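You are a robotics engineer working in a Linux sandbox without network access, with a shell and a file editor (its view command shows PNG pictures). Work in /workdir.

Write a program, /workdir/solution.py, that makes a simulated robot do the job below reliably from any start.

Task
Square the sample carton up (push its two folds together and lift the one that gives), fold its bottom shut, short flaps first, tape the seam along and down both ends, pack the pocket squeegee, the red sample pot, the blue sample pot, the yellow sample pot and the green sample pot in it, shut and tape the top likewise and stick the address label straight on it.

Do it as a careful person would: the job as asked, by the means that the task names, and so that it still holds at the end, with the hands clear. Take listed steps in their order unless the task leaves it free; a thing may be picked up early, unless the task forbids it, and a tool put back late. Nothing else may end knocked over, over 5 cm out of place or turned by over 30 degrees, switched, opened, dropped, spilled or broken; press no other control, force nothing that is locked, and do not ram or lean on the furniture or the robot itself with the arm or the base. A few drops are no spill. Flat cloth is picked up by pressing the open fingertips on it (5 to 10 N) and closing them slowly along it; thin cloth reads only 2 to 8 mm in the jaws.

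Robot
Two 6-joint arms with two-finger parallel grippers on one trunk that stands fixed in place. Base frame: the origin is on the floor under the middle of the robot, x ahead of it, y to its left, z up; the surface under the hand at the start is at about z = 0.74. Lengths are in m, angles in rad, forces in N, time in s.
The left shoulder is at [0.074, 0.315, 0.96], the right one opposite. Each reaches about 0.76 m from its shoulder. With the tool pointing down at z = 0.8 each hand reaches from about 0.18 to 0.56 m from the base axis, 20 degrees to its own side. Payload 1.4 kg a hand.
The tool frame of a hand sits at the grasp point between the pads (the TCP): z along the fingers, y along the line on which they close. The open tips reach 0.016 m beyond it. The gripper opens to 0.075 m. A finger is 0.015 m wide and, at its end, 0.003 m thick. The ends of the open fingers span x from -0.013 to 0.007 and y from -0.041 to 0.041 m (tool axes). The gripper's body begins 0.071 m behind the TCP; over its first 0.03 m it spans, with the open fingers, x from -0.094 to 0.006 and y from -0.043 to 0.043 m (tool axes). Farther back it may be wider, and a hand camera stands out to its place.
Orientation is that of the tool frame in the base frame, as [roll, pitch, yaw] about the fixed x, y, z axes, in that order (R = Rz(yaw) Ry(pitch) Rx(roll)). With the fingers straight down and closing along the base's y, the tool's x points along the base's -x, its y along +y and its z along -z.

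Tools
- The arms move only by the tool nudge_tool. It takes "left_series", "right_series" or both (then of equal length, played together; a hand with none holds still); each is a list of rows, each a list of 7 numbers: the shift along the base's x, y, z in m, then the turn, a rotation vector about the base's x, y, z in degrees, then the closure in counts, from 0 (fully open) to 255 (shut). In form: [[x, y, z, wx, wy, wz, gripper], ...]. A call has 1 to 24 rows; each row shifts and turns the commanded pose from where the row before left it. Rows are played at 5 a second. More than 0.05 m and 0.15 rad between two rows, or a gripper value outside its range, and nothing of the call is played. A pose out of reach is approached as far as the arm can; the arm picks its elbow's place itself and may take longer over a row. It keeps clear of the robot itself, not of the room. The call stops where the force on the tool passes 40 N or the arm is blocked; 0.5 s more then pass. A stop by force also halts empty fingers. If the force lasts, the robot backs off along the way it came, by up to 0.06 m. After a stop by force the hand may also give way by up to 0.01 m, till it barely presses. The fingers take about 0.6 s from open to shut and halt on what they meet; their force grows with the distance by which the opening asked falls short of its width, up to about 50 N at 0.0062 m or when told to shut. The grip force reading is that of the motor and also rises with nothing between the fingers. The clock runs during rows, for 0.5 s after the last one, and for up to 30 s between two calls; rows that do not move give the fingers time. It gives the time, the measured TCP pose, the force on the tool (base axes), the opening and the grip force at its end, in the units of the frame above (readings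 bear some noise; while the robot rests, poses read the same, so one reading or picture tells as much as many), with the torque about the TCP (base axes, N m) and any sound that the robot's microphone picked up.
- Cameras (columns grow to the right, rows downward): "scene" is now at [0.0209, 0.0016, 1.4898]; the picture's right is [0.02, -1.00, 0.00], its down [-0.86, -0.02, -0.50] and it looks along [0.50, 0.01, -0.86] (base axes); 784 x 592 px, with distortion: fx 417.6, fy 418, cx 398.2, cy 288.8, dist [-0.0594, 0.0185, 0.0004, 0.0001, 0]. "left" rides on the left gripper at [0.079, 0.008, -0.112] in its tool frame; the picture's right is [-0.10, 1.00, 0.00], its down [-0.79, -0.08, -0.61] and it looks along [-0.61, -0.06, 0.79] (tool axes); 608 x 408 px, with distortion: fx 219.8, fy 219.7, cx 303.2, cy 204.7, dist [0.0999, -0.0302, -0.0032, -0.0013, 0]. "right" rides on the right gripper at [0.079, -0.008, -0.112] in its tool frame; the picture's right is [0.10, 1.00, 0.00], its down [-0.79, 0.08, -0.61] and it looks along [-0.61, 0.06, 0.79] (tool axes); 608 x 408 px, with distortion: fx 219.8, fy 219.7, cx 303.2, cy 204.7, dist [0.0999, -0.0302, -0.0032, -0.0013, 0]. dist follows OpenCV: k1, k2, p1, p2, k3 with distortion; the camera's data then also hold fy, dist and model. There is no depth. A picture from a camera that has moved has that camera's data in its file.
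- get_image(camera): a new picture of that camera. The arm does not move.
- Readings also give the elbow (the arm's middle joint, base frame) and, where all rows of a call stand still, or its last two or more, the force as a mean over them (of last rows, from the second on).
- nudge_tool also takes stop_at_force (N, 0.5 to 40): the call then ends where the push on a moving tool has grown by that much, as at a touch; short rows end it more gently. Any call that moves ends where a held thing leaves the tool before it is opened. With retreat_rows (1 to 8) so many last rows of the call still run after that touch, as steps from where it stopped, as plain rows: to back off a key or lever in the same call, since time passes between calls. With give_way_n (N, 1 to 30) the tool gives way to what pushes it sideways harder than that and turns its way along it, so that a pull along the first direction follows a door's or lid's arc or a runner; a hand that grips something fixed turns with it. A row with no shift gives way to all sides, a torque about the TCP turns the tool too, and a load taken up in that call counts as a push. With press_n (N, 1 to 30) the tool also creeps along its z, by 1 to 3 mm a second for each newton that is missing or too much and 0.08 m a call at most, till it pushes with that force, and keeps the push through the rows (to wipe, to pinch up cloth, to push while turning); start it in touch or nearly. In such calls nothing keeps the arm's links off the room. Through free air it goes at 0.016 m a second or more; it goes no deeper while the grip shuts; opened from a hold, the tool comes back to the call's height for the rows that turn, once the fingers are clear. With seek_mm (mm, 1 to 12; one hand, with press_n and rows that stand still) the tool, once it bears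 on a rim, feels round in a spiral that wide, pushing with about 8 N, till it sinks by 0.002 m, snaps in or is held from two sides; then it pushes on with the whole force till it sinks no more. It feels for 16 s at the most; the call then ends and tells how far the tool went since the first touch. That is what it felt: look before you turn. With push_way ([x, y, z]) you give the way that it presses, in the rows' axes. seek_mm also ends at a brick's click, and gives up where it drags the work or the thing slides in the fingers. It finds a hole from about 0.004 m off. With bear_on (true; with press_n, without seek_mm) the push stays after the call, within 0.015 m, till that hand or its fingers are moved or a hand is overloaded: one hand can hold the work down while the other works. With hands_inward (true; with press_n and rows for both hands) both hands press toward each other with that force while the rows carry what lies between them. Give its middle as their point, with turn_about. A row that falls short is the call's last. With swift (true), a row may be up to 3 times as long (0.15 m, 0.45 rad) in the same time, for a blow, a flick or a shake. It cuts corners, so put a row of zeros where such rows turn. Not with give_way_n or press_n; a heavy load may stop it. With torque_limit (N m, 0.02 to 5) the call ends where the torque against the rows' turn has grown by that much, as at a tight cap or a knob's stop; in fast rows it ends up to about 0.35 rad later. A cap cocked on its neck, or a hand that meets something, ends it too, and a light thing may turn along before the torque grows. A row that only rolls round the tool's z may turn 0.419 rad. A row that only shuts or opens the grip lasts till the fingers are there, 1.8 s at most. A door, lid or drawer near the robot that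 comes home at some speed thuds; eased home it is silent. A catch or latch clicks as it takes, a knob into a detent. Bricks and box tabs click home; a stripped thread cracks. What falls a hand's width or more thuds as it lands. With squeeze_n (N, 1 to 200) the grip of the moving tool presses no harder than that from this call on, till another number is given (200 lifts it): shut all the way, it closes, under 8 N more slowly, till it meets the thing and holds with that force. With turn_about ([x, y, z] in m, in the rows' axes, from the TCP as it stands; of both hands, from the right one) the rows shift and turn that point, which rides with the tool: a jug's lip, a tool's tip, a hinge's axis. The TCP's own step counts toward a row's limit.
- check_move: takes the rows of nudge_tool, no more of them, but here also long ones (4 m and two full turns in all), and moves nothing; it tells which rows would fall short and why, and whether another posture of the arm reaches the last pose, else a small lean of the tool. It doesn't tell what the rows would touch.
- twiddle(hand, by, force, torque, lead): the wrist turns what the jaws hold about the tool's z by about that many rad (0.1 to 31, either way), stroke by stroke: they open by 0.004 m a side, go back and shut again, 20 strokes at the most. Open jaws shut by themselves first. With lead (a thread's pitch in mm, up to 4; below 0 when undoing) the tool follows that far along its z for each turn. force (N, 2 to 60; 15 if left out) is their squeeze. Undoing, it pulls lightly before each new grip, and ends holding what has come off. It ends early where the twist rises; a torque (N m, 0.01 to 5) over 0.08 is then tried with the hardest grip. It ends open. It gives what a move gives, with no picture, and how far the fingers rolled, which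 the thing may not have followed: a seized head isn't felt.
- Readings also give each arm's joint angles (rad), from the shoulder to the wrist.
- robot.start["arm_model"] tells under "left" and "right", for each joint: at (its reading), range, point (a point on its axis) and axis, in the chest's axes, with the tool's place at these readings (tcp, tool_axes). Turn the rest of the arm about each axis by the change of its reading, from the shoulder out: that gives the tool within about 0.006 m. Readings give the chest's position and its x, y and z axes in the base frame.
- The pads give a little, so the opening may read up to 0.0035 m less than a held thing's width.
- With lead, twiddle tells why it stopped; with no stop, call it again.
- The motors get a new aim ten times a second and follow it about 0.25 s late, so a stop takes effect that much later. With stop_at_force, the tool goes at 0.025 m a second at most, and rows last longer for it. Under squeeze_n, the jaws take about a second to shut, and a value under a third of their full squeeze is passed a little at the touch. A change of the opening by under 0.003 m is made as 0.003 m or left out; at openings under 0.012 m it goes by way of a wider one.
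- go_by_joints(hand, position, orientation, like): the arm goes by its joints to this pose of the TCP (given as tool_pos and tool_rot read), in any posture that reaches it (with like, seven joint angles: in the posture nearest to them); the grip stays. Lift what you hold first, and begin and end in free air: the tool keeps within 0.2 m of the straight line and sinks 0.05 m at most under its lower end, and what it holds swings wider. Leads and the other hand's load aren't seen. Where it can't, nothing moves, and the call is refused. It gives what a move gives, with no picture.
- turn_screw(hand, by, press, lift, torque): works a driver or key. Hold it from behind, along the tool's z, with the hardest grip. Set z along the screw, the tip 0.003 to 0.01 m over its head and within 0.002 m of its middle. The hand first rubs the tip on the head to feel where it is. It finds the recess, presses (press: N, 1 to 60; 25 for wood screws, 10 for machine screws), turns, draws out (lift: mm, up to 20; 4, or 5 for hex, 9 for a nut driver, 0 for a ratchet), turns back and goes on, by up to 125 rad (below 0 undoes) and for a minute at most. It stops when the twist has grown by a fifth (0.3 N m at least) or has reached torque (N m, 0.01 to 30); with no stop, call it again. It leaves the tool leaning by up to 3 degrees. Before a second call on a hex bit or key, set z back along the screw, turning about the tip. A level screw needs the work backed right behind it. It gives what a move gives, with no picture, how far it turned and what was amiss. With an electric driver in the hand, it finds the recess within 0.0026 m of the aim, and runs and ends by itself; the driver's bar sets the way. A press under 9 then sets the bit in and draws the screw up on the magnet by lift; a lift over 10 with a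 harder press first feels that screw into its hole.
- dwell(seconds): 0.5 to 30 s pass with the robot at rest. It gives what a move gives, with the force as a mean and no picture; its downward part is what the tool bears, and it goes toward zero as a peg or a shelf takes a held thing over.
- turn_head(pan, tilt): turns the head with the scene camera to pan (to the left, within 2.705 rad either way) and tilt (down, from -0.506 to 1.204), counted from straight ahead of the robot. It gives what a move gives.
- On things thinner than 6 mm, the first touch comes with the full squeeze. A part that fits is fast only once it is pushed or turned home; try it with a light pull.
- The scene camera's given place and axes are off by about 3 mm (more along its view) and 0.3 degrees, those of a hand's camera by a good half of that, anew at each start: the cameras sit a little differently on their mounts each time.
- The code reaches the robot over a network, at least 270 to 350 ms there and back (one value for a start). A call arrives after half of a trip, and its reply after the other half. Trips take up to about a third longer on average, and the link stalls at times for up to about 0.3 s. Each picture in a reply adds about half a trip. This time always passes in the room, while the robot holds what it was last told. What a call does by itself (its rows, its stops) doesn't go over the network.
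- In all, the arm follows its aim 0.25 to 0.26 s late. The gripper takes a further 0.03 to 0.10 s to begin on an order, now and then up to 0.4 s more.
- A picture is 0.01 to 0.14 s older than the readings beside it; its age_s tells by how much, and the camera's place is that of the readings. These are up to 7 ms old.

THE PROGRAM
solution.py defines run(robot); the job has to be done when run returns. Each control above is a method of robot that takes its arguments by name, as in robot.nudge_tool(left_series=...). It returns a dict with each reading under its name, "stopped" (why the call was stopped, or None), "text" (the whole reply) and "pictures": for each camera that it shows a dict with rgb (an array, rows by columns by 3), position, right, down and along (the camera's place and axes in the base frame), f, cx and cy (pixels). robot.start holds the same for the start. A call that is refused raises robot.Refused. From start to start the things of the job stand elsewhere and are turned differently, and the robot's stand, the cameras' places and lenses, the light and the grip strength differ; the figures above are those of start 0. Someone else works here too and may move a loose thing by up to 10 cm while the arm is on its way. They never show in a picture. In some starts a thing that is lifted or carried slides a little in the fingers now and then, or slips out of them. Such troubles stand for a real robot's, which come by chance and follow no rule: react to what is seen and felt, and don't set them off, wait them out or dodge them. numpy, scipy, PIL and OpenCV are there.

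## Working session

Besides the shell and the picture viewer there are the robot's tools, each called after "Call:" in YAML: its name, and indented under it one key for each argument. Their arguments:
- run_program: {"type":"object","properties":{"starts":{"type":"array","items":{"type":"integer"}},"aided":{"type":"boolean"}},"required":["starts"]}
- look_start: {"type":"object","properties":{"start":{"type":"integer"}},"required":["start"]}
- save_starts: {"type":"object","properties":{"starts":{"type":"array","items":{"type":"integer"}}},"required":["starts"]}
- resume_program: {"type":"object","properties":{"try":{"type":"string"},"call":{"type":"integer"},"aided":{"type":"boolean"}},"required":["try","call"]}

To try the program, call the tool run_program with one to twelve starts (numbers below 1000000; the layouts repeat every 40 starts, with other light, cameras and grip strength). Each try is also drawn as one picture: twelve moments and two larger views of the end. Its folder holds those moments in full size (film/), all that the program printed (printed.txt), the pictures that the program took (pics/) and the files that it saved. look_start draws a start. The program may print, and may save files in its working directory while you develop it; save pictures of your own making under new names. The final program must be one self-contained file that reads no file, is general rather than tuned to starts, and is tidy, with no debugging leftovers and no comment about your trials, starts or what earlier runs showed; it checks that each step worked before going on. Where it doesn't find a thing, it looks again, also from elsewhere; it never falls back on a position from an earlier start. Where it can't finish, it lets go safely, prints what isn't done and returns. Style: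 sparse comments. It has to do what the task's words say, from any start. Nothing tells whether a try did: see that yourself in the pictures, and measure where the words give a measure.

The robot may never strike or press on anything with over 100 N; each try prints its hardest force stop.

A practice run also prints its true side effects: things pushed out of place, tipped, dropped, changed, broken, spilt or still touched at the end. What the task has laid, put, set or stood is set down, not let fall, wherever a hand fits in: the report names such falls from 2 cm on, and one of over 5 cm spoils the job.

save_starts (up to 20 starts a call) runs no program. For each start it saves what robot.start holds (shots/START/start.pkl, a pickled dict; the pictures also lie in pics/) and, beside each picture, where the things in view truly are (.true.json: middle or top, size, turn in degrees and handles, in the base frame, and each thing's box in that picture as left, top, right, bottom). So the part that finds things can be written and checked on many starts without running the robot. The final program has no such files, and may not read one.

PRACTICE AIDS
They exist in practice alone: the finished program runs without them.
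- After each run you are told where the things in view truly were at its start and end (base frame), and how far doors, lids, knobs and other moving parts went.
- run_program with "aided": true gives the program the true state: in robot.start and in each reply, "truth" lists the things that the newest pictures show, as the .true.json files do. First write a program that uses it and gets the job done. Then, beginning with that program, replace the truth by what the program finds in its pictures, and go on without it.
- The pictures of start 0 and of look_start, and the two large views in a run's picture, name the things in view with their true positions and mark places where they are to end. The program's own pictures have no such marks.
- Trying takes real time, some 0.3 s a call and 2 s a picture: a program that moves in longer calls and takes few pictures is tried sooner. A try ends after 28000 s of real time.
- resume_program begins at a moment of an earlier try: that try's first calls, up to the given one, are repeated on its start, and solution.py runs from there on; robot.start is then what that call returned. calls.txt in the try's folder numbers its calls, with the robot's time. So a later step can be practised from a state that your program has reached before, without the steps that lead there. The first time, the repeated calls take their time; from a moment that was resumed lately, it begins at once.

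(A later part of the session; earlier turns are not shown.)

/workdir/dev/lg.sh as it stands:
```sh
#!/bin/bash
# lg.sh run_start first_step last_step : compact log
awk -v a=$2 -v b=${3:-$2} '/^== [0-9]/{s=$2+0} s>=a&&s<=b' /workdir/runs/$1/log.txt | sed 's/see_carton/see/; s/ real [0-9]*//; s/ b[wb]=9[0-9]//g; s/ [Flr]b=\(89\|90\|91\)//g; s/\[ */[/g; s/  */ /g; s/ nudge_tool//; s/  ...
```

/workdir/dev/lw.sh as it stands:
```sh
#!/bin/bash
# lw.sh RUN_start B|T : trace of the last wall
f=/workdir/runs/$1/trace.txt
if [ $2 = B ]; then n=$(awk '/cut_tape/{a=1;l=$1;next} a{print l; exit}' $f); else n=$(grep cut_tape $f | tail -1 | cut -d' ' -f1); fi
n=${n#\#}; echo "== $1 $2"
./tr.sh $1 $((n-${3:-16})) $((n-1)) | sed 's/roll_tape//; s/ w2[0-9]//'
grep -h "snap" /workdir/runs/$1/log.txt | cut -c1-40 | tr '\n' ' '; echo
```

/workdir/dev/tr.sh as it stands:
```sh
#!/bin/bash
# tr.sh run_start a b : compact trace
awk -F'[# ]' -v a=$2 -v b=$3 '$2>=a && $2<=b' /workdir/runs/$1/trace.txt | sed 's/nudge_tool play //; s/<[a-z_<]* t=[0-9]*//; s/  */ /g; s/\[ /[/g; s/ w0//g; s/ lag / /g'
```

```bash
cd /workdir/dev; W=170 ./lg.sh 110_start142 6 9 | head -90
```

```text
== 6 stand it upright call 375 t=911
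 #389 see [457 -40 -91.7 89.7 90 90 90 90] 0.73 | T rw=88
 arranged [457 -40 -91.7] need 45 stand 25 clamp 63
 #407 see [417 -56 -89.6 89.7 0 0 0 0] 0.85 | T rw=88
 arranged [417 -56 -89.6] need 9 stand 28 clamp 63
 #424 see [441 -12 -92.5 89.7 0 0 0 0] 0.72 | T 
== 7 open its top call 424 t=1019
 arranged [441 -12 -92.5] need 26 stand 17 clamp 57
 #436 see [441 -10 -94.0 87.6 0 -24 0 -23] 0.81 | T rt=-25
== 8 pack the squeegee call 436 t=1051
 #449 see [427 43 -77.1 87.6 0 -24 0 -23] 0.73 | T lt=-20 lw=88
 arranged [427 43 -77.1] need 27 stand 32 clamp 48
 search squeegee [563 299 40.3] err [3 -2 -4.7]
 grip squeegee [40. -8. 6. 0.] room 4
 search squeegee [563 299 41.0] err [3 -2 -4.0]
 grip squeegee [32. -8. 7. 0.] room 5
 #469 hover squeegee [567 295 43.4] err [6 -4 1.4] 0.96
 #472 ['stopped in row 1 (left hand): the held thing left the tool; the commanded pose is now the measured one']
 ** #472 TROUBLE an arm was stopped play<move<travel<carry_over<lower_in<put_in<pack<attempt
 #478 see [426 43 -77.3 87.6 0 -24 0 -23] 0.72 | T lt=-20 lw=88
 arranged [426 43 -77.3] need 27 stand 32 clamp 48
 search squeegee [608 309 25.4] err [28 10 -96.6]
 grip squeegee [25. 0. 21. 0.] room 6
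 search squeegee [610 309 24.2] err [28 11 -96.8]
 grip squeegee [24. 0. 21. 0.] room 6
 #499 hover squeegee [604 304 18.2] err [21 5 -19.8] 0.76
 #510 ['heard: thud']
 search squeegee [609 393 67.8] err [291 -746 -58.2]
 grip squeegee [48. -14. 9. 0.] room -2
 search squeegee [423 388 -135.9] err [105 -751 98.1]
 grip squeegee [44. -4. 7. 0.] room 3
 #545 hover squeegee [424 393 -138.4] err [106 -746 95.6] 0.85
 search squeegee [434 391 -126.4] err [116 -748 107.6]
 grip squeegee [56. -0. 51. -0.] room 5
 #559 hover squeegee [436 391 -121.2] err [118 -748 112.8] 0.73
 #568 ['heard: thud']
 ** #581 TROUBLE the squeegee was not found search<pack<attempt
 #584 see [426 43 -77.1 87.6 0 -24 0 -23] 0.74 | T lt=-20 lw=88
 arranged [426 43 -77.1] need 27 stand 32 clamp 48
 search squeegee [439 558 -164.3] err [121 -581 69.7]
 grip squeegee [16. 0. 7. 0.] room 7
 #601 hover squeegee [459 566 -172.2] err [141 -573 61.8] 0.83
 ** #617 TROUBLE the squeegee was not found search<pack<attempt
 #620 see [427 43 -76.9 87.6 0 -24 0 -23] 0.73 | T lt=-20 lw=88
 arranged [427 43 -76.9] need 27 stand 32 clamp 48
 ** #632 TROUBLE the squeegee was not found search<pack<attempt
Traceback (most recent call last):
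 File "solution.py", line 2907, in run
 job.attempt(step)
 ~~~~~~~~~~~^^^^^^
 File "solution.py", line 2695, in attempt
 return step()
 File "solution.py", line 2711, in <lambda>
 *[(f'pack the {called(name)}', lambda name=name: self.pack(name)) for name in SLOTS],
 ~~~~~~~~~^^^^^^
 File "solution.py", line 2548, in pack
 self.search('left', name, also=[other for other in POTS if other in self.things and other != name])
 ~~~~~~~~~~~^^^^^^^^^^^^^^^^^^^^^^^^^^^^^^^^^^^^^^^^^^^^^^^^^^^^^^^^^^^^^^^^^^^^^^^^^^^^^^^^^^^^^^^^
 File "solution.py", line 2787, in _g
 r = f(*a, **k)
 File "solution.py", line 1555, in search
 raise Trouble(f'the {called(name)} was not found')
<run_path>.Trouble: the squeegee was not found
```

```bash
cd /workdir/dev; free -m | head -2; cat /sys/fs/cgroup/memory.events /sys/fs/cgroup/memory.max /sys/fs/cgroup/memory.peak 2>/dev/null | tr '\n' ' '; dmesg 2>/dev/null | grep -i "oom\|killed" | tail -3; echo; sed -n 111,213p find.py
```

```text
               total        used        free      shared  buff/cache   available
Mem:            3984         376        3566          13         296        3608

def in_sight(view, points, blocks):
    seen = (points - view.p) @ view.R[:, 2] > 0.03
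    for centre, R, half, rounding in blocks:
        start, d = (points - centre) @ R, (view.p - points) @ R + 1e-9
        t = np.stack([(s * np.maximum(half - 0.0004 - vec(0.2, 0.2, 0) * rounding, 1e-4) - start) / d for s in (-1, 1)])
        seen &= (t.min(0).max(-1) > t.max(0).min(-1)) | (t.max(0).min(-1) < 0)
    return seen


def slopes(view, blur):
    """Gradients of the colours, relative to the brightness around; none on the robot or where the backdrop has the same."""
    if view.free is None:
        view.free = 1 - robot_mask(view).astype(np.float32)
    if blur not in view.slopes:
        picture = view.rgb.astype(np.float32)
        scale = blur * view.free / (cv2.GaussianBlur(picture.mean(2), (0, 0), 3 * blur + 2) + 20)
        smooth = cv2.GaussianBlur(picture, (0, 0), blur)
        found = [g * scale[..., None] for g in np.gradient(smooth, axis=(1, 0))]
        if view.backdrop:
            middle = vec(0.5, -0.1, TABLE)
            shift = np.c_[np.eye(2), view.project(middle) - view.backdrop.project(middle)]
            fresh = [g - cv2.warpAffine(old, shift, (view.w, view.h)) for g, old in zip(found, slopes(view.backdrop, blur))]
            before, after = (cv2.GaussianBlur((gx * gx + gy * gy).sum(2), (0, 0), blur)[..., None] for gx, gy in (found, fresh))
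            found = [np.where(after < before, new, g) for g, new in zip(found, fresh)]
        view.slopes[blur] = found
    return view.slopes[blur]


def backdrop(view, flat):
    """The picture with the flat carton blanked out."""
    view.free = 1 - robot_mask(view).astype(np.float32)
    hull = cv2.convexHull(view.project(Carton(0).points(flat[None]).reshape(-1, 3)).astype(np.int32))
    cv2.polylines(view.free, [hull], True, 0, 15)
    cv2.fillConvexPoly(view.free, hull, 0)
    view.slopes = {}
    return view


def edge_strength(view, points, seen, blur):
    px = view.project(points).astype(np.float32)
    t = np.gradient(px, axis=-2)
    t *= seen[..., None] / (np.linalg.norm(t, axis=-1, keepdims=True) + 1e-6)
    flat = px.reshape(len(px), -1, 2)
    gx, gy = (cv2.remap(g, flat, None, cv2.INTER_LINEAR).reshape(*px.shape[:-1], 3) for g in slopes(view, blur))
    return np.linalg.norm((gx * t[..., 1:] - gy * t[..., :1]).sum(-2), axis=-1) / np.maximum(seen.sum(-1), 1)


def fit(view, shape, guess, span, others=(), count=1200):
    """The shape's numbers within span of the guess that best explain the picture's edges, and the share found."""
    rng, best, span = np.random.default_rng(0), vec(*guess), vec(*span)
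    x = shape.varied(best, span * rng.uniform(-1, 1, (count, len(span))))
    spread = span * 1.5 / count ** (1 / max(3, np.count_nonzero(span)))
    for _ in range(9):
        points = shape.points(best[None])[0]
        seen = in_sight(view, points, shape.blocks(best) + list(others))
        chosen = seen.sum(1) > 2
        if not chosen.any():
            return best, 0.0
        px = view.project(points[chosen])
        moved = shape.points(best[None] + spread * (np.arange(len(span)) < 3), chosen)[0]
        pixels = np.linalg.norm(view.project(moved) - px, axis=-1).mean()
        blur = min((0.8, 1.3, 2.0, 3.0, 4.5), key=lambda b: abs(b - 0.6 * pixels))
        weight = seen[chosen].mean(1) * np.sqrt(np.linalg.norm(px[:, 0] - px[:, -1], axis=1))
        strength = np.concatenate([edge_strength(view, shape.points(part, chosen), seen[chosen], blur) for part in np.array_split(x, len(x) // 1200 + 1)])
        order = np.argsort(-(np.log1p(strength / 0.05) @ weight))
        best, found = x[order[0]], np.tanh(strength[order[0]] / 0.05)
        changed = (rng.random((400, len(span))) < 0.7) & (np.arange(400) % 20 > 0)[:, None]
        x = shape.varied(np.repeat(x[order[:20]], 20, axis=0), spread * rng.normal(size=changed.shape) * changed)
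        spread = spread * 0.68
    free = view.sample(shape.points(best[None], chosen)[0], view.free).mean(1)
    return best, float(found @ weight / max(free @ weight, 0.5 * weight.sum()))


def edge_pixels(view, shape, x, others):
    points, lines = shape.points(x[None])[0], np.zeros((view.h, view.w), np.uint8)
    for px, seen in zip(np.round(8 * view.project(points)).astype(np.int32), in_sight(view, points, shape.blocks(x) + others)):
        if seen.sum() > 1:
            cv2.polylines(lines, [px[seen]], False, 1, 2, shift=3)
    return lines > 0


def ridges(view):
    """The pixels of a picture's thin edges, how clear they are, and twice the angle of their normals."""
    gx, gy = slopes(view, 0.8)
    size, tensor = np.sqrt((gx * gx + gy * gy).sum(2)), ((2 * gx * gy).sum(2), (gx * gx - gy * gy).sum(2))
    thin = cv2.Canny(*((3000 * size * f(np.arctan2(*tensor) / 2)).astype(np.int16) for f in (np.cos, np.sin)), 60, 60, L2gradient=True) > 0
    twice = np.arctan2(*(cv2.GaussianBlur(t, (0, 0), 1.5)[thin] for t in tensor))
    return np.argwhere(thin)[:, ::-1], np.clip(25 * size[thin] - 0.5, 0, 1), twice


def explained(view, shape, x, others):
    """How much of the picture's edges lies on the shape's, less a share for the length of these."""
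    (pixels, weight, twice), points = ridges(view), shape.points(x[None])[0]
    on = np.zeros(len(pixels), bool)
    for px, seen in zip(view.project(points), in_sight(view, points, shape.blocks(x) + others)):
        if seen.sum() > 1:
            a, b = px[seen][[0, -1]]
            angle = np.arctan2(*(b - a)[::-1])
            near = (abs((pixels - (a + b) / 2) @ _rz(angle)[:2, :2]) < (np.linalg.norm(b - a) / 2, 2)).all(1)
            on |= near & (np.cos(twice - 2 * angle) < -0.85)
    return weight[on].sum() - 0.027 * (edge_pixels(view, shape, x, others) * view.free).sum()
```

```bash
cd /workdir/dev; ./tr.sh 110_start119 357 380 | sed 's/roll_tape//; s/ w2[0-9]//'; ./lw.sh 110_start116 B 14; ./lw.sh 110_start134 T 10
```

```text
#357 glide | l [423 -25 921] [-5 1 -7] 2d F [2 -1 13] | r [297 33 1111] [-2 -1 -2] 1d F [2 0 -2] 
#358 glide | l [423 -25 921] [-5 1 -7] 2d F [3 -1 14] | r [299 34 1112] [0 0 -1] 0d F [-1 -5 -8] 
#359 glide | l [423 -25 921] [-5 1 -7] 2d F [3 -1 13] | r [275 60 1069] [-1 1 2] 1d F [0 -4 -3] 
#360 glide | l [423 -25 921] [-5 1 -7] 2d F [1 0 12] | r [276 59 1068] [0 0 1] 0d F [0 0 -3] 
#361  | l [423 -25 921] [-5 1 -7] 2d F [2 -2 13] | r [278 56 1064] [0 -1 -1] 0d F [-2 5 -3] 
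#362 end_tape | l [425 -24 922] [-2 3 -6] 1d F [4 -3 13] | r [284 43 1055] [7 -16 -7] 6d F [-3 -3 -5] RIP
#363  | l [425 -24 922] [-2 3 -6] 1d F [2 -3 13] | r [284 41 1047] [7 -18 -6] 7d F [-4 -2 -3] 
#364  | l [427 -23 922] [0 4 -6] 1d F [2 -2 13] | r [292 34 1038] [15 -25 -3] 6d F [-3 3 -1] 
#365  | l [427 -23 922] [0 4 -6] 1d F [4 -1 13] | r [292 32 1025] [15 -27 -4] 6d F [-5 -1 -3] 
#366 end_tape | l [428 -22 922] [1 4 -6] 0d F [2 0 13] | r [287 45 1025] [10 -14 -3] 1d F [1 -6 -3] 
#367 glide | l [428 -22 922] [0 4 -6] 0d F [3 -1 14] | r [275 61 1064] [-2 2 -3] 1d F [-1 -1 -6] 
#368 glide | l [428 -22 922] [0 4 -6] 0d F [3 -1 13] | r [275 61 1069] [-1 2 2] 1d F [0 -2 -6] 
#369 glide | l [428 -22 922] [0 4 -6] 0d F [2 0 13] | r [278 58 1066] [2 -2 -1] 0d F [-1 0 -6] 
#370  | l [428 -22 922] [0 4 -6] 0d F [2 0 12] | r [285 46 1063] [6 -11 -2] 4d F [1 3 -3] 
#371 end_tape | l [427 -22 922] [0 5 -6] 0d F [4 -2 13] | r [295 26 1053] [19 -33 -9] 7d F [-2 3 -4] 
#372  | l [427 -21 922] [0 5 -6] 0d F [3 -2 13] | r [296 23 1046] [19 -36 -7] 8d F [-4 3 -3] 
#373  | l [427 -22 922] [0 5 -6] 0d F [7 -1 13] | r [297 22 1032] [20 -37 -8] 9d F [-4 1 -1] 
#374  | l [427 -21 922] [-1 5 -6] 0d F [4 -1 15] | r [297 21 1019] [20 -38 -10] 10d F [-3 6 -2] 
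#375 end_tape | l [428 -21 922] [1 5 -6] 0d F [6 0 14] | r [289 45 1027] [12 -14 -2] 1d F [0 0 -3] 
#376 end_tape | l [422 -20 922] [-5 7 -6] 2d F [4 -1 14] | r [295 24 1009] [18 -35 -8] 9d F [-5 2 -2] 
#377 end_tape | l [422 -19 922] [-5 7 -6] 2d F [-2 2 13] | r [293 34 1013] [16 -25 -4] 5d F [0 0 -5] 
#378  | l [422 -19 922] [-5 7 -6] 2d F [1 0 14] | r [301 24 1021] [15 -24 -6] 6d F [1 6 -4] 
#379  | l [422 -19 922] [-5 7 -6] 2d F [1 2 14] | r [310 13 1031] [14 -24 -4] 4d F [0 5 -4] 
#380  | l [426 -20 922] [-1 6 -6] 1d F [2 0 13] | r [319 3 1039] [13 -22 -4] 4d F [-1 1 -5] 
== 110_start116 B
#413 glide | l [430 -27 926] [-2 1 -2] 1d F [0 0 14] | r [286 65 1067] [1 1 1] 0d F [0 -1 -5] 
#414  | l [430 -27 926] [-2 1 -2] 1d F [-1 0 13] | r [287 63 1065] [0 1 0] 0d F [-1 1 -2] 
#415 end_tape | l [428 -28 925] [-4 0 -3] 1d F [6 -2 14] | r [288 63 1062] [2 -1 1] 0d F [-3 5 -3] RIP
#416  | l [429 -27 925] [-3 1 -3] 1d F [1 -1 14] | r [288 63 1054] [2 -1 1] 0d F [-3 5 -2] 
#417  | l [429 -27 925] [-3 1 -3] 1d F [0 -1 14] | r [286 62 1041] [0 -2 0] 1d F [-3 5 -2] RIP
#418  | l [429 -27 925] [-3 1 -3] 1d F [0 -1 14] | r [286 62 1030] [0 -2 1] 0d F [-4 5 -2] 
#419 end_tape | l [429 -27 925] [-3 1 -3] 1d F [0 -2 15] | r [287 62 1018] [1 -2 1] 0d F [-4 5 -3] 
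#420 end_tape | l [431 -28 925] [-1 0 -3] 1d F [2 0 15] | r [287 59 1013] [1 -5 -4] 1d F [-2 2 -4] 
#421  | l [431 -28 925] [-1 0 -3] 1d F [1 0 15] | r [296 49 1021] [1 -4 -6] 2d F [-2 6 -4] 
#422  | l [431 -28 925] [-1 0 -3] 1d F [1 -1 13] | r [306 38 1041] [2 -3 6] 1d F [-4 5 -6] 
#423  | l [431 -28 925] [-1 0 -3] 1d F [1 0 13] | r [315 28 1051] [2 -1 9] 2d F [-3 3 0] 
#424  | l [431 -28 925] [-1 0 -3] 1d F [0 0 13] | r [322 21 1057] [1 2 10] 2d F [-3 6 1] 
#425  | l [431 -28 925] [-1 0 -3] 1d F [1 -1 13] | r [327 14 1061] [-2 5 10] 2d F [-4 5 0] 
#426 cut_tape | l [431 -28 925] [-1 0 -3] 1d F [2 0 14] | r [336 1 1173] [-2 5 -1] 0d F [-2 -4 -9] 
  #426 nudge_tool ['heard: snap']   #802 nudge_tool ['heard: snap, rip']   #839 nudge_tool ['heard: snap, rip']   #842 nudge_tool ['heard: snap'] 
== 110_start134 T
#780  | l [442 3 852] [-1 2 -3] 1d F [1 -1 11] | r [303 96 969] [2 -4 1] 1d F [-4 5 -3] 
#781  | l [442 3 852] [-1 2 -3] 1d F [2 -2 10] | r [303 95 958] [2 -5 2] 0d F [-3 4 -2] RIP
#782 end_tape | l [442 3 852] [-1 2 -3] 1d F [2 -2 9] | r [304 95 942] [2 -4 -2] 0d F [-4 4 -2] RIP
#783 end_tape | l [441 2 853] [-2 1 -2] 1d F [3 0 10] | r [303 96 937] [2 -4 -6] 1d F [-2 -2 -2] 
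#784  | l [441 2 853] [-1 1 -2] 1d F [0 0 12] | r [311 86 948] [2 -2 -5] 1d F [-2 5 -5] 
#785  | l [441 2 853] [-1 1 -2] 1d F [0 0 11] | r [321 76 966] [3 -1 4] 1d F [-2 6 -4] 
#786  | l [442 2 853] [-1 1 -2] 1d F [0 0 10] | r [329 63 977] [2 0 8] 2d F [-3 7 -3] 
#787  | l [442 2 853] [-1 1 -2] 1d F [-1 0 11] | r [334 57 981] [0 4 7] 2d F [-3 6 0] 
#788  | l [441 2 853] [-1 1 -2] 1d F [0 -1 10] | r [341 48 988] [-1 6 10] 2d F [-4 6 0] 
#789 cut_tape | l [441 2 853] [-1 1 -2] 1d F [0 0 12] | r [352 29 1097] [1 -1 -4] 1d F [-1 0 -5] 
  #334 nudge_tool ['heard: snap']   #745 nudge_tool ['heard: snap, rip']   #782 nudge_tool ['heard: snap, rip']   #789 nudge_tool ['heard: snap'] 
```

```bash
cd /workdir/dev; ./tr.sh 110_start142 469 513 | cut -c1-150; ls ../runs/110_start142/v | awk -F_ '$1>455 && $1<570' | tr '\n' ' '; cat ov.py | head -30
```

```text
#469 hover | l [587 317 769] [0 0 1] 0d F [-6 0 1] w68 
#470 pick | l [587 317 769] [0 0 1] 0d F [-4 1 1] w55 
#471 rise | l [586 317 884] [-1 0 -4] 1d F [-4 -1 -2] w55 
#472 carry_over | l [586 312 897] [159 281 -135] 100d F [13 2 1] w17 
#473 let_go | l [586 311 899] [0 -1 2] 0d F [0 1 1] 
#474 rise | l [583 311 972] [-1 -2 -4] 1d F [-11 0 -4] 
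#475 go_by_joints anchor park | l [583 310 973] [-1 -2 -3] 1d F [8 2 2] 
#476 park 
#477 turn_head look look 
#479 turn_head look look 
#481 hover 
#482 hover | l [598 304 852] [3 0 4] 1d F [-10 0 -1] w68 
#484 descend | l [599 304 791] [1 0 6] 0d F [-3 0 1] w68 
#485 descend | l [596 303 784] [-1 -1 -2] 0d F [2 0 0] w68 
#486 descend | l [596 303 783] [-1 -1 -2] 0d F [-3 1 0] w68 
#487 hover | l [601 304 779] [4 0 14] 1d F [-5 1 4] w68 
#488 rise | l [597 304 846] [0 0 -4] 0d F [0 0 -2] w68 
#489 park 
#491 hover 
#492 hover | l [596 301 850] [1 -2 1] 0d F [-10 1 -1] w68 
#494 descend | l [592 301 797] [2 1 7] 1d F [0 0 2] w68 
#495 descend | l [589 301 788] [-1 1 -2] 0d F [8 0 0] w68 
#496 descend | l [588 299 788] [-2 -1 -2] 0d F [-3 0 0] w68 
#497 hover | l [590 300 778] [1 0 9] 0d F [-3 0 5] w68 
#498 hover | l [591 300 777] [1 0 8] 0d F [1 0 9] w68 
#499 hover | l [593 302 777] [3 2 8] 1d F [-1 0 11] w68 
#500 pick | l [597 302 778] [7 2 9] 2d F [-2 0 8] w54 
#501 rise | l [589 302 884] [-1 2 -5] 1d F [-10 1 -4] w54 
#502 carry_over | l [402 531 897] [-2 -1 -4] 1d F [6 4 0] w54 
#503 carry_over | l [403 533 848] [0 1 2] 0d F [0 0 0] w54 
#504 descend | l [403 533 784] [-1 0 3] 0d F [-2 -2 1] w54 
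#505 descend | l [403 533 780] [-1 0 -1] 0d F [-4 -4 1] w54 
#506 descend | l [404 531 780] [0 -2 -2] 0d F [-6 -3 0] w54 
#507 bring_near | l [405 531 777] [1 -1 16] 0d F [-7 -4 13] w54 
#508 release | l [407 538 776] [3 6 15] 2d F [-4 -2 8] w68 
#509 rise | l [403 533 837] [-1 0 -3] 0d F [1 1 -2] w68 
#510 park 
#512 turn_head look look 
0461_scene.pkl 0464_left.pkl 0478_scene.pkl 0480_scene.pkl 0483_left.pkl 0490_scene.pkl 0493_left.pkl 0511_scene.pkl 0513_scene.pkl 0515_scene.pkl 0517_left.pkl 0519_left.pkl 0521_left.pkl 0524_left.pkl 0527_scene.pkl 0529_scene.pkl 0531_scene.pkl 0533_left.pkl 0535_left.pkl 0537_left.pkl 0540_left.pkl 0551_scene.pkl 0554_left.pkl from dv import *
# ov.py run n... : crops round the carton with the expected model
from f2 import draw
ims=[]
for n in sys.argv[2:]:
    v=lv(sys.argv[1],int(n)); r,x=v.things['carton']
    im=draw(v,Carton(r),x,2,130,100) if v.name=='scene' else cv2.resize(v.rgb[::-1,::-1,::-1],(520,349),interpolation=cv2.INTER_AREA)
    cv2.putText(im,n,(3,14),0,0.5,(0,255,255),1); ims.append(im)
sheet('b',ims,min(3,len(ims)))
```

```bash
cd /workdir/dev; sed -n 1,231p pack.py; sed -n 327,332p pack.py; sed -n 73,109p job.py; sed -n 249,311p find.py
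```

```text
PINCH = vec(-0.003, 0, 0.008)
FLOOR = 0.008
# The hand's pitch in taking each thing, and its stations along the carton's floor: along, across, turn, roll, pitch.
# The hand just fits between the flaps. The red pot sweeps the squeegee to the left end.
SLOTS = {'squeegee': (7, [(0.016, 0, 10, 8, 11)]),
         'red': (6, [(0.06, 0, 0, 0, 30), (0.045, 0, 0, 0, 21), (0.03, 0, 0, 0, 12), (0.011, 0, 0, 0, 3), (0.013, 0.034, 0, 16, 4)]),
         'blue': (6, [(0.058, -0.008, 0, 0, 30), (0.045, -0.022, 0, -8, 21), (0.03, -0.036, 0, -17, 13), (0.011, -0.036, 0, -16, 4)]),
         'yellow': (42, [(0.072, 0.004, 0, 0, 44), (0.076, 0.04, 12, 14, 45)]),
         'green': (42, [(0.074, -0.022, -8, -10, 45)])}
GAPE = {'squeegee': 0.068, **dict.fromkeys(POTS, 0.074)}
HANGING_BEADS = np.concatenate([beads((0, y, 0.07), (-0.065, y, 0.035), 0.018, 3) for y in (-0.012, 0.012)])
LABEL_BEADS = np.concatenate([beads((0.02, y, -0.01), (0.075, y, -0.062), 0.012, 4) for y in (-0.03, 0, 0.03)])


def tilted(turn, roll, pitch):
    return rot(Z, turn) @ rot(X, roll) @ rot(Y, -pitch) @ DOWN


def aligned(name, x, turn):
    """The thing's place with the turn that it takes on between jaws of that turn."""
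    return vec(x[0], x[1], turn if name in POTS else turn + (x[2] - turn + 90) // 180 * 180)


def packable(name, roll, pitch, *_):
    return abs(pitch - SLOTS[name][0]) <= 11 and abs(roll) <= 8


def gripping(name, x, turn, roll, pitch, aside=0.0):
    """The hand's pose on a thing. The squeegee is packed by its far end, and fetched by its near half."""
    o, C = standing_at(x)
    R = tilted(turn, roll, pitch)
    if name in POTS:
        return o + 0.037 * Z - R @ PINCH, R
    along = (0.033 if packable(name, roll, pitch) else -0.025 * abs(R[2, 0])) * np.sign(C[:, 0] @ rot(Z, turn)[:, 0])
    return o + C @ vec(along, aside, 0.0155 + 0.03 * abs(R[2, 1]) + 0.004 * abs(R[2, 0])) - R @ PINCH, R


def beads_of(name, x):
    return carried(POT_BEADS if name in POTS else SQUEEGEE_BEADS, *standing_at(x))


class Job(Folder):
    """Packs and labels the carton."""

    def plan_grip(self, name, x):
        """The hand's turn, roll, pitch and sideways shift for a thing, fit for packing if there is room, and that room."""
        room, pitch = self.room.judge('left', width=GAPE[name]), SLOTS[name][0]
        ample = (GAPE[name] - 0.056) / 2

        def worth(d):
            askew = 0.0 if name in POTS else abs(aligned(name, x, d[0])[2] - x[2])
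            pose = gripping(name, x, *d)
            margin = min(self.body.margin('left', shifted(pose, ahead * X)) for ahead in (0, 0.008))
            leaning = askew + 2 * abs(d[1]) + (abs(d[2] - pitch) if packable(name, *d[1:]) else 50 + 0.2 * abs(d[2]))
            excess = max(0, askew - 30) + max(0, abs(d[1]) - 15)
            return min(room(pose), ample) - 0.06 * max(0, 0.25 - margin) - 0.00005 * leaning - 0.0005 * excess
        turns = range(-110, 111, 20) if name in POTS else (x[2] + 90) % 180 - 90 + vec(-180, 0, 180)
        radial = heading(-homeward('left', x))
        kinds = (0, 0, pitch, 0), (0, 0, pitch + 10, 0), (0, 0, 30, 0), (30, 15, 30, 0.012), (-30, -15, 30, 0.012)
        starts = sorted((vec(turn, 0, 0, 0) + kind for turn in turns for kind in kinds), key=lambda d: 1e-6 * abs(d[0] - radial) - worth(d))
        best = max((climb(worth, d, (15, 5, 8, 0.003), 140, ample - 0.0001) for d in starts[:3]), key=worth)
        return best, room(gripping(name, x, *best))

    def check_tray(self):
        x, others = self.things['tray'][1], self.room.solids(['tray'])
        fits = (fit(self.view, TRAY, x, (span, span, 200 * span), others, 2400) for span in (0.005, 0.03, 0.1))
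        self.things['tray'] = RIM, next((y for y, share in fits if share > 0.88), x)

    def pick(self, name):
        """Lifts a thing with the left hand. Gives the hand's angles, or nothing if the thing did not come along."""
        body, plans = self.body, []

        def grasp(x):
            angles, room = self.plan_grip(name, x)
            if room < -0.008:
                raise Trouble(f'the hand has no room at the {called(name)}')
            plans.append(angles)
            return gripping(name, x, *angles)

        def grips_well():
            return (0.044 if name in POTS else 0.027) < body.width('left') < 0.062
        pose = self.hover('left', name, grasp, GAPE[name])
        body.jaws(left=0, rows=7, squeeze_n=14)
        if grips_well():
            x = aligned(name, self.things.pop(name)[1], plans[-1][0])
            self.room.held['left'] = held_by(pose, beads_of(name, x))
            self.in_hand, self.upright = (name, plans[-1]), pose[1].T @ rot(Z, x[2])
            self.rise(0.08 if name in POTS else 0.12, 'left', skip=['tray'])
            if grips_well():
                return plans[-1]
            if self.has_hold():
                body.move(left=pose, step=0.012)
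        self.release(GAPE[name])
        self.rise(0.08, 'left', skip=[name])
        return None

    def has_hold(self):
        if self.body.width('left') > 0.012:
            return True
        self.in_hand, self.room.held['left'] = None, NOTHING
        return False

    def release(self, opening):
        self.body.jaws(left=opening)
        self.in_hand, self.room.held['left'] = None, NOTHING

    def bring_near(self, name, angles):
        """Sets the held thing down where the hand can take it anew for packing."""
        room, load, spots = self.room.judge('left', width=GAPE[name]), self.room.held['left'], []
        blocks, pitch = Blocks(self.room.blocks()), SLOTS[name][0]
        for reach in np.arange(0.28, 0.5, 0.025):
            for turn in range(-50, 61, 6):
                x = vec(*vec(0.06, 0.3) + reach * rot(Z, turn)[:2, 0], turn)
                gaps = blocks.clearance(beads_of(name, x)) - 0.01, 0.3 * (x[0] - self.room.edge - 0.05)
                if min(gaps) > 0:
                    rooms = (room(gripping(name, x, turn, *lean)) for lean in (angles[1:], (0, pitch)))
                    spots.append((min(*gaps, *rooms, 0.015) - 0.00002 * abs(turn) - 0.05 * max(0, 0.26 - x[1]), x))
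        if not spots:
            raise Trouble(f'no free place to take the {called(name)} anew')
        x = max(spots, key=lambda spot: spot[0])[1]
        pose = shifted(gripping(name, x, x[2], *angles[1:]), -0.003 * Z)
        ways = self.ways_up({'left': pose}, 0.085)
        self.carry_over(name, ways['left'][-1])
        if self.has_hold():
            self.descend({'left': ways['left'][1:]})
            self.body.move(left=pose, step=0.008)
            self.things[name] = SHAPES[name], vec(*(pose[0] + pose[1] @ load[:, :3].mean(0))[:2], heading((pose[1] @ self.upright)[:, 0]))
            self.release(GAPE[name])
            self.rise(0.08, 'left', skip=[name])

    def floor_stations(self, name, x):
        o, C = standing_at(x)
        poses = []
        for along, across, *angles in SLOTS[name][1]:
            R = C @ tilted(*angles)
            balls = carried(self.room.held['left'], np.zeros(3), R)
            p = o + C @ vec(along, across, 0) - R @ PINCH
            poses.append((vec(p[0], p[1], TABLE + FLOOR - (balls[:, 2] - balls[:, 3]).min()), R))
        return poses

    def way_out(self, x, pose):
        """Poses that lead up out of the carton: straight past the things in it, then as the flaps leave room."""
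        room = self.room.judge('left', ['carton'], 0.062, self.room.held['left'], WELL.blocks(x[:3]))
        return [pose, shifted(pose, 0.025 * Z)] + way_up(room, shifted(pose, 0.05 * Z), 0.14, PINCH, 0.02)

    def carry_over(self, name, pose):
        """Brings the held thing to a pose in the air, with room for the squeegee to hang down."""
        if name in POTS:
            return self.room.travel(left=pose)
        held = self.room.held['left']
        self.room.held['left'] = np.r_[held, HANGING_BEADS]
        try:
            way = self.ways_up({'left': pose}, 0.055)['left']
            self.room.travel(left=way[-1])
        finally:
            self.room.held['left'] = held
        self.body.move(left=way[-2::-1], step=0.02)

    def lower_in(self, name):
        """Brings the held thing down to the carton's floor. Gives its stations there, or nothing if the way is blocked."""
        body = self.body
        floor = self.floor_stations(name, self.carton)
        way = self.way_out(self.carton, shifted(floor[0], 0.004 * Z))
        self.carry_over(name, way[-1])
        if not self.has_hold() or not self.in_place():
            return None
        body.settle('left')
        for k in (5, 3, 2, 1, 0):
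            body.move(left=way[k:][-2::-1] if k == 5 else way[k:k + 1], step=0.012)
            if body.pose('left')[0][2] - way[k][0][2] > 0.011 or not self.has_hold():
                body.relax('left')
                body.move(left=way[k + 1:], step=0.025)
                return None
            if k > 1:
                body.settle('left', tries=1)
        return floor

    def put_in(self, name):
        body = self.body
        for _ in range(3):
            floor = self.lower_in(name)
            if floor:
                body.move(left=[shifted(pose, 0.003 * Z) for pose in floor] + floor[-1:], step=0.006, turn=0.05, rest=2)
                self.release(0.062)
                body.move(left=self.way_out(self.carton, floor[-1])[1:], step=0.02)
                self.packed.append(name)
            self.park('left')
            self.see_carton()
            if floor or not self.has_hold():
                return bool(floor)
            if self.packing_room(self.carton) < -0.005:
                break
        raise Trouble(f'the {called(name)} does not go into the carton')

    def packing_room(self, x):
        o, C = standing_at(x)
        tightest = ((0.016, 0, 0.012, 11), (0.012, 0, 0.1, 3), (0.013, 0.034, 0.09, 4), (0.013, -0.034, 0.09, 4),
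                    (0.08, 0, 0.03, 45))
        poses = [touch(o + C @ vec(s, w, height), C @ tilted(0, 470 * w, pitch)) for s, w, height, pitch in tightest]
        return self.room.spare([{'left': pose} for pose in poses])

    def spread(self):
        """Bends the short flaps outward, so that the hand does not land on their edges."""
        body, self.loose = self.body, {'short': 16}

        def station(x, angle, moment=0.0):
            return {h: inside_short_flap(h, self.rim(x), angle, moment) for h in SIDE}
        x = self.begin(lambda x: station(x, 14), 0.05, lambda x: self.room.spare([station(x, a) for a in (14, -55)]), (0.39, -0.05, -85))
        body.through([station(x, a, np.interp(-a, (-5, 0, 30, 55), (0, 0.08, 0.2, 0.25))) for a in np.linspace(5, -55, 7)], step=0.012)
        body.wait(6)
        body.through([station(x, a, moment) for a, moment in ((-45, 0.15), (-30, 0.05), (-15, 0), (0, 0))], step=0.012)
        self.expect(short=-25)
        if self.finish(0.05, walls=2, short=12)[[5, 7]].max() > -8:
            raise Trouble('the top flaps do not stay open')

    def pack(self, name):
        self.arrange(self.packing_room, (0.38, -0.025, -76), pressed=False)
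        for _ in range(6):
            self.search('left', name, also=[other for other in POTS if other in self.things and other != name])
            self.check_tray()
            angles = self.pick(name)
            if angles is None:
                continue
            if not packable(name, *angles[1:]):
                self.bring_near(name, angles)
            elif self.put_in(name):
                return self.body.jaws(left=0, rows=1, squeeze_n=200)
        raise Trouble(f'the {called(name)} could not be packed')

    def lay_down(self):
        if self.in_hand and self.has_hold():
            self.bring_near(*self.in_hand)
        if self.gun_home is not None and self.has_gun():
            self.return_gun()

    def spot(self, view, name):
        def misleading(point):
            on_carton = (abs((point - self.carton[:2]) @ rot(Z, self.carton[2])[:2, :2]) < (HALF_L, HALF_W)).all()
            return on_carton or not in_sight(view, vec(*point, TABLE + 0.03), self.room.poster)
        pots, last = ([self.things[key][1] for key in keys if key in self.things] for keys in (POTS, [name]))
        if name in POTS:
            return find_pot(view, name, misleading)
        if name == 'squeegee':
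            return find_squeegee(view, last, pots, self.room.solids([name, 'tray']), misleading)
        if name == 'tray':
            return find_tray(view, self.things['squeegee'][1], pots)
        return {'feeder': find_label, 'gun': find_gun}[name](view)

    def credit(self, name, x):
        """A thing is likeliest where it was last seen."""
        if name not in self.things:
            return 0.0
        return np.interp(np.linalg.norm((x - self.things[name][1])[:2]), (0.008, 0.016, 0.12, 0.16), (0.07, 0, 0, -0.12))

    def search(self, h, *names, also=(), by_hand=False):
        """Looks from place to place until the things are seen clearly, or else takes their best sightings."""
        fits = {name: [] for name in (*names, *also)}

        def settle(name, least):
            if surest(fits[name], least) is not None:
                self.things[name] = SHAPES[name], surest(fits.pop(name), least)
        for view in self.views(h, by_hand):
            for name in list(fits):
                fits[name] += [(x, score + self.credit(name, x)) for x, score in self.spot(view, name)]
                settle(name, 0.78)
            if not set(fits) & set(names):
                return
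        for name in set(fits) & set(names):
            settle(name, 0.56)
            if name in fits:
                raise Trouble(f'the {called(name)} was not found')

def surest(fits, least):
    x, share = max(fits, key=lambda f: f[1], default=(None, 0))
    return x if share > least else None


def colour_at(view, points):
    """Hue, saturation and value at a list of points."""
    return cv2.cvtColor(view.sample(points[None]) / np.float32(255), cv2.COLOR_RGB2HSV)[0].T


def find_pot(view, colour, avoid):
    """Fits a pot to each patch of its colour, be that the lid or, where glare bleaches the lid, the side."""
    def coloured(x):
        o, towards = vec(x[0], x[1], TABLE), heading(view.p[:2] - x[:2])
        lid = [o + rot(Z, turn) @ vec(r, 0, 0.046) for r in (0.009, 0.02) for turn in range(0, 360, 45)]
        side = [o + rot(Z, towards + turn) @ vec(0.027, 0, z) for z in (0.03, 0.036) for turn in (-45, -15, 15, 45)]
        hue, sat, _ = colour_at(view, np.array(lid + side))
        own, foreign = near_hue(hue, middle, within) & (sat > 0.2), ~near_hue(hue, middle, within + 4) & (sat > 0.25)
        return min(1.0, 0.5 + 2 * own.mean()) * (1 - 0.7 * foreign.mean())
    grid, hue, sat, val = top_view(view, TABLE + 0.046)
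    (middle, within), fits = POTS[colour], []
    tinted = near_hue(hue, middle, within) & (val > 0.2) & (grid[..., 1] > -0.22)
    for patch in (patch for level in (0.42, 0.25, 0.13) for patch in patches(grid, tinted & (sat > level), 50)):
        if np.ptp(patch @ long_way(patch)) < 0.11 and not avoid(patch.mean(0)) and surest(fits, 0.9) is None:
            ahead = unit(patch.mean(0) - view.p[:2])
            for beyond, span in ((0, 0.034), (0.004, 0.008), (0.016, 0.008), (0.034, 0.012)):
                x, share = fit(view, POT, (*patch.mean(0) + beyond * ahead, 0), (span, span, 0), count=600)
                fits.append((x, share * coloured(x)))
    return fits


def find_squeegee(view, last, pots, others, avoid):
    """Looks for the yellow blade; where glare bleaches it, for the outline."""
    grid, hue, sat, val = top_view(view, TABLE + 0.018)
    yellow = near_hue(hue, 45, 19) & (val > 0.25)

    def strips(*masks):
        for patch in (patch for mask in masks for patch in patches(grid, mask & (grid[..., 1] > -0.22), 200)):
            d = long_way(patch)
            length, width = np.ptp(patch @ d), np.ptp(patch @ vec(-d[1], d[0]))
            if 0.06 < length < 0.11 and width < 0.7 * length:
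                yield from ((*patch.mean(0) + 0.011 * s * vec(-d[1], d[0]), heading(s * d)) for s in (-1, 1))

    def judged(guess):
        x, share = fit(view, SQUEEGEE, guess, (0.016, 0.016, 9), others, 500)
        share -= 0.2 * any(np.linalg.norm((x - pot)[:2]) < 0.04 for pot in pots)
        share -= 0.3 * all(np.linalg.norm((x - other)[:2]) > 0.22 for other in (*pots, *last))
        tops = (vec(x[0], x[1], TABLE) + np.linspace((-0.03, y, z), (0.03, y, z), 7) @ rot(Z, x[2]).T for y, z in ((0.011, 0.026), (-0.019, 0.018)))
        wood, blade = (colour_at(view, top).mean(1) for top in tops)
        yellower = blade[1] - wood[1] + 0.013 * min(blade[0] - wood[0], 7)
        hues_fit = near_hue(wood[0], 40, 22) and near_hue(blade[0], 46, 21)
        if hues_fit and yellower > 0.1 and 0.7 * blade[2] < wood[2] < 1.4 * blade[2]:
            return x, share
        return x, (share - 0.24) * (min(wood[2], blade[2]) > 0.93)
    beside_pots = [(*np.mean(pots, 0)[:2] - 0.12 * rot(Z, turn)[:2, 1], turn) for turn in range(0, 360, 12) if pots]
    blades = strips(*(yellow & (sat > level) for level in (0.36, 0.47, 0.55, 0.63, 0.72)))
    fits = []
    for guesses in ([*last, *blades], strips(yellow & (sat > 0.1) & (val > 0.93), val > 0.97), beside_pots):
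        if surest(fits, 0.8) is None:
            fits += [judged(guess) for guess in guesses if not avoid(guess[:2])]
    return fits
```

```bash
cd /workdir/dev; wc -l *.py | tail -40; grep -n "def " job.py
```

```text
    12 q6.py
    31 q7.py
    23 q8.py
   154 q9.py
    12 rips.py
   190 room.py
   234 see.py
     7 sh6.py
    17 st.py
     2 sub.py
    12 t1.py
    17 t2.py
    19 t3.py
     4 t4.py
    21 tab.py
    56 tab2.py
    13 tab3.py
    16 w1.py
    54 wrap.py
    23 x1.py
    21 x2.py
    10 x3.py
     3 x4.py
     2 x5.py
     9 x6.py
    20 y1.py
    13 y10.py
    11 y11.py
    22 y12.py
     8 y2.py
    16 y3.py
    16 y4.py
    17 y5.py
    15 y6.py
    17 y7.py
     4 y8.py
    17 y9.py
    20 z1.py
    10 zoom.py
 10728 total
8:def called(name):
15:    def __init__(self, robot):
25:    def carton(self):
29:    def roll(self):
32:    def expect(self, spot=None, roll=None, walls=None, short=None, long=None):
39:    def rim(self, x):
42:    def top(self, x):
45:    def look(self, pan=PANS[0]):
52:    def park(self, *hands):
57:    def head_views(self, h):
62:    def hand_views(self, h):
68:    def views(self, h, by_hand):
73:    def spot(self, view, name):
74:        def misleading(point):
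86:    def credit(self, name, x):
92:    def search(self, h, *names, also=(), by_hand=False):
96:        def settle(name, least):
110:    def calibrate(self):
132:    def take_stock(self):
148:    def locate(self, pan, walls=0.0, short=0.0, long=0.0, former=None):
157:        def likely(shape, guess):
173:    def see_carton(self, **free):
185:    def in_place(self):
191:    def ways_up(self, station, height, skip=()):
194:    def descend(self, ways):
200:    def rise(self, height, *hands, skip=()):
204:    def begin(self, station, height, need=None, usual=None, **openings):
220:    def finish(self, height, **free):
225:    def standing_room(self, roll, x, pressed=True):
229:    def clamp_room(self, roll, *spots, askew=False):
239:    def arrange(self, need, usual, pressed=True):
243:        def worth(spot, clamped=upright):
262:    def sliding_way(self, x, spot):
264:        def leg(a, b):
267:        def room(way):
273:    def slide(self, spot):
284:    def take(self, stance, need=None, usual=None):
287:        def station(x):
295:    def clamp_force(self):
298:    def convey(self, stations, **pace):
307:    def put(self, spot, roll, stance, **free):
314:    def carry(self, goal):
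316:        def hold(*spots):
329:    def rolling_room(self, x, stance=(66, 0)):
333:    def roll_over(self):
337:        def station(spot, share, force=0.0):
342:        def worth(spot):
360:def roomiest(room, choices):
366:def best_spot(worth, usual):
378:def flat_carton(x):
385:    def scoop_slope(self, x):
387:        def room(slope):
391:    def post(self, x):
393:        def room(post):
398:    def squaring_room(self, x):
403:    def expect_walls(self, angle):
406:    def open_tube(self):
410:        def station(x, gap=0.008, along=0.27, height=0.018):
431:    def raise_walls(self):
448:    def rock(self, angle, seconds):
452:        def station(x):
455:        def lead(angles):
476:    def square_up(self, within=1.8):
498:    def turn_bottom_up(self):
503:    def stand_upright(self):
507:    def splay_long(self):
511:        def station(x, angle, moment=0.0):
522:    def fold_short(self):
525:        def station(x, share, first=-25, pushing=1.0):
543:    def taping_room(self, x):
551:    def steadying(self):
555:    def folding_room(self, x):
561:    def crease(self, h, first, station):
572:    def fold_far(self):
576:        def station(x):
595:    def fold_near(self):
612:    def fold_long(self):
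622:    def close_look(self, h, name, confirmed):
631:    def hover(self, h, name, grasp, opening):
657:    def lift_gun(self, grasp):
673:    def leave_gun(self, x):
676:    def lay_gun(self, x, pose):
686:    def wrist_turn(self, x):
690:    def gun_at_hand(self):
693:    def shift_gun(self, goal):
695:        def hold(x, pitch, lean):
698:        def worth(x, pitch, lean):
702:        def grasp(x):
712:    def has_gun(self):
717:    def take_gun(self):
722:        def grasp(x):
730:    def return_gun(self):
737:    def straighten_gun(self):
743:    def hold_seam(self):
753:        def brace(push):
759:    def glide(self, top, *way):
765:    def roll_tape(self, top, *way):
774:    def start_tape(self, top, brace):
792:    def lay_tape(self, top, hold):
796:        def along(*places):
808:    def end_tape(self, top, hold):
812:        def press(depth, force):
827:    def cut_tape(self, top):
838:    def leave_corner(self):
846:    def end_views(self, h, top):
858:    def is_taped(self):
863:    def tape(self):
```

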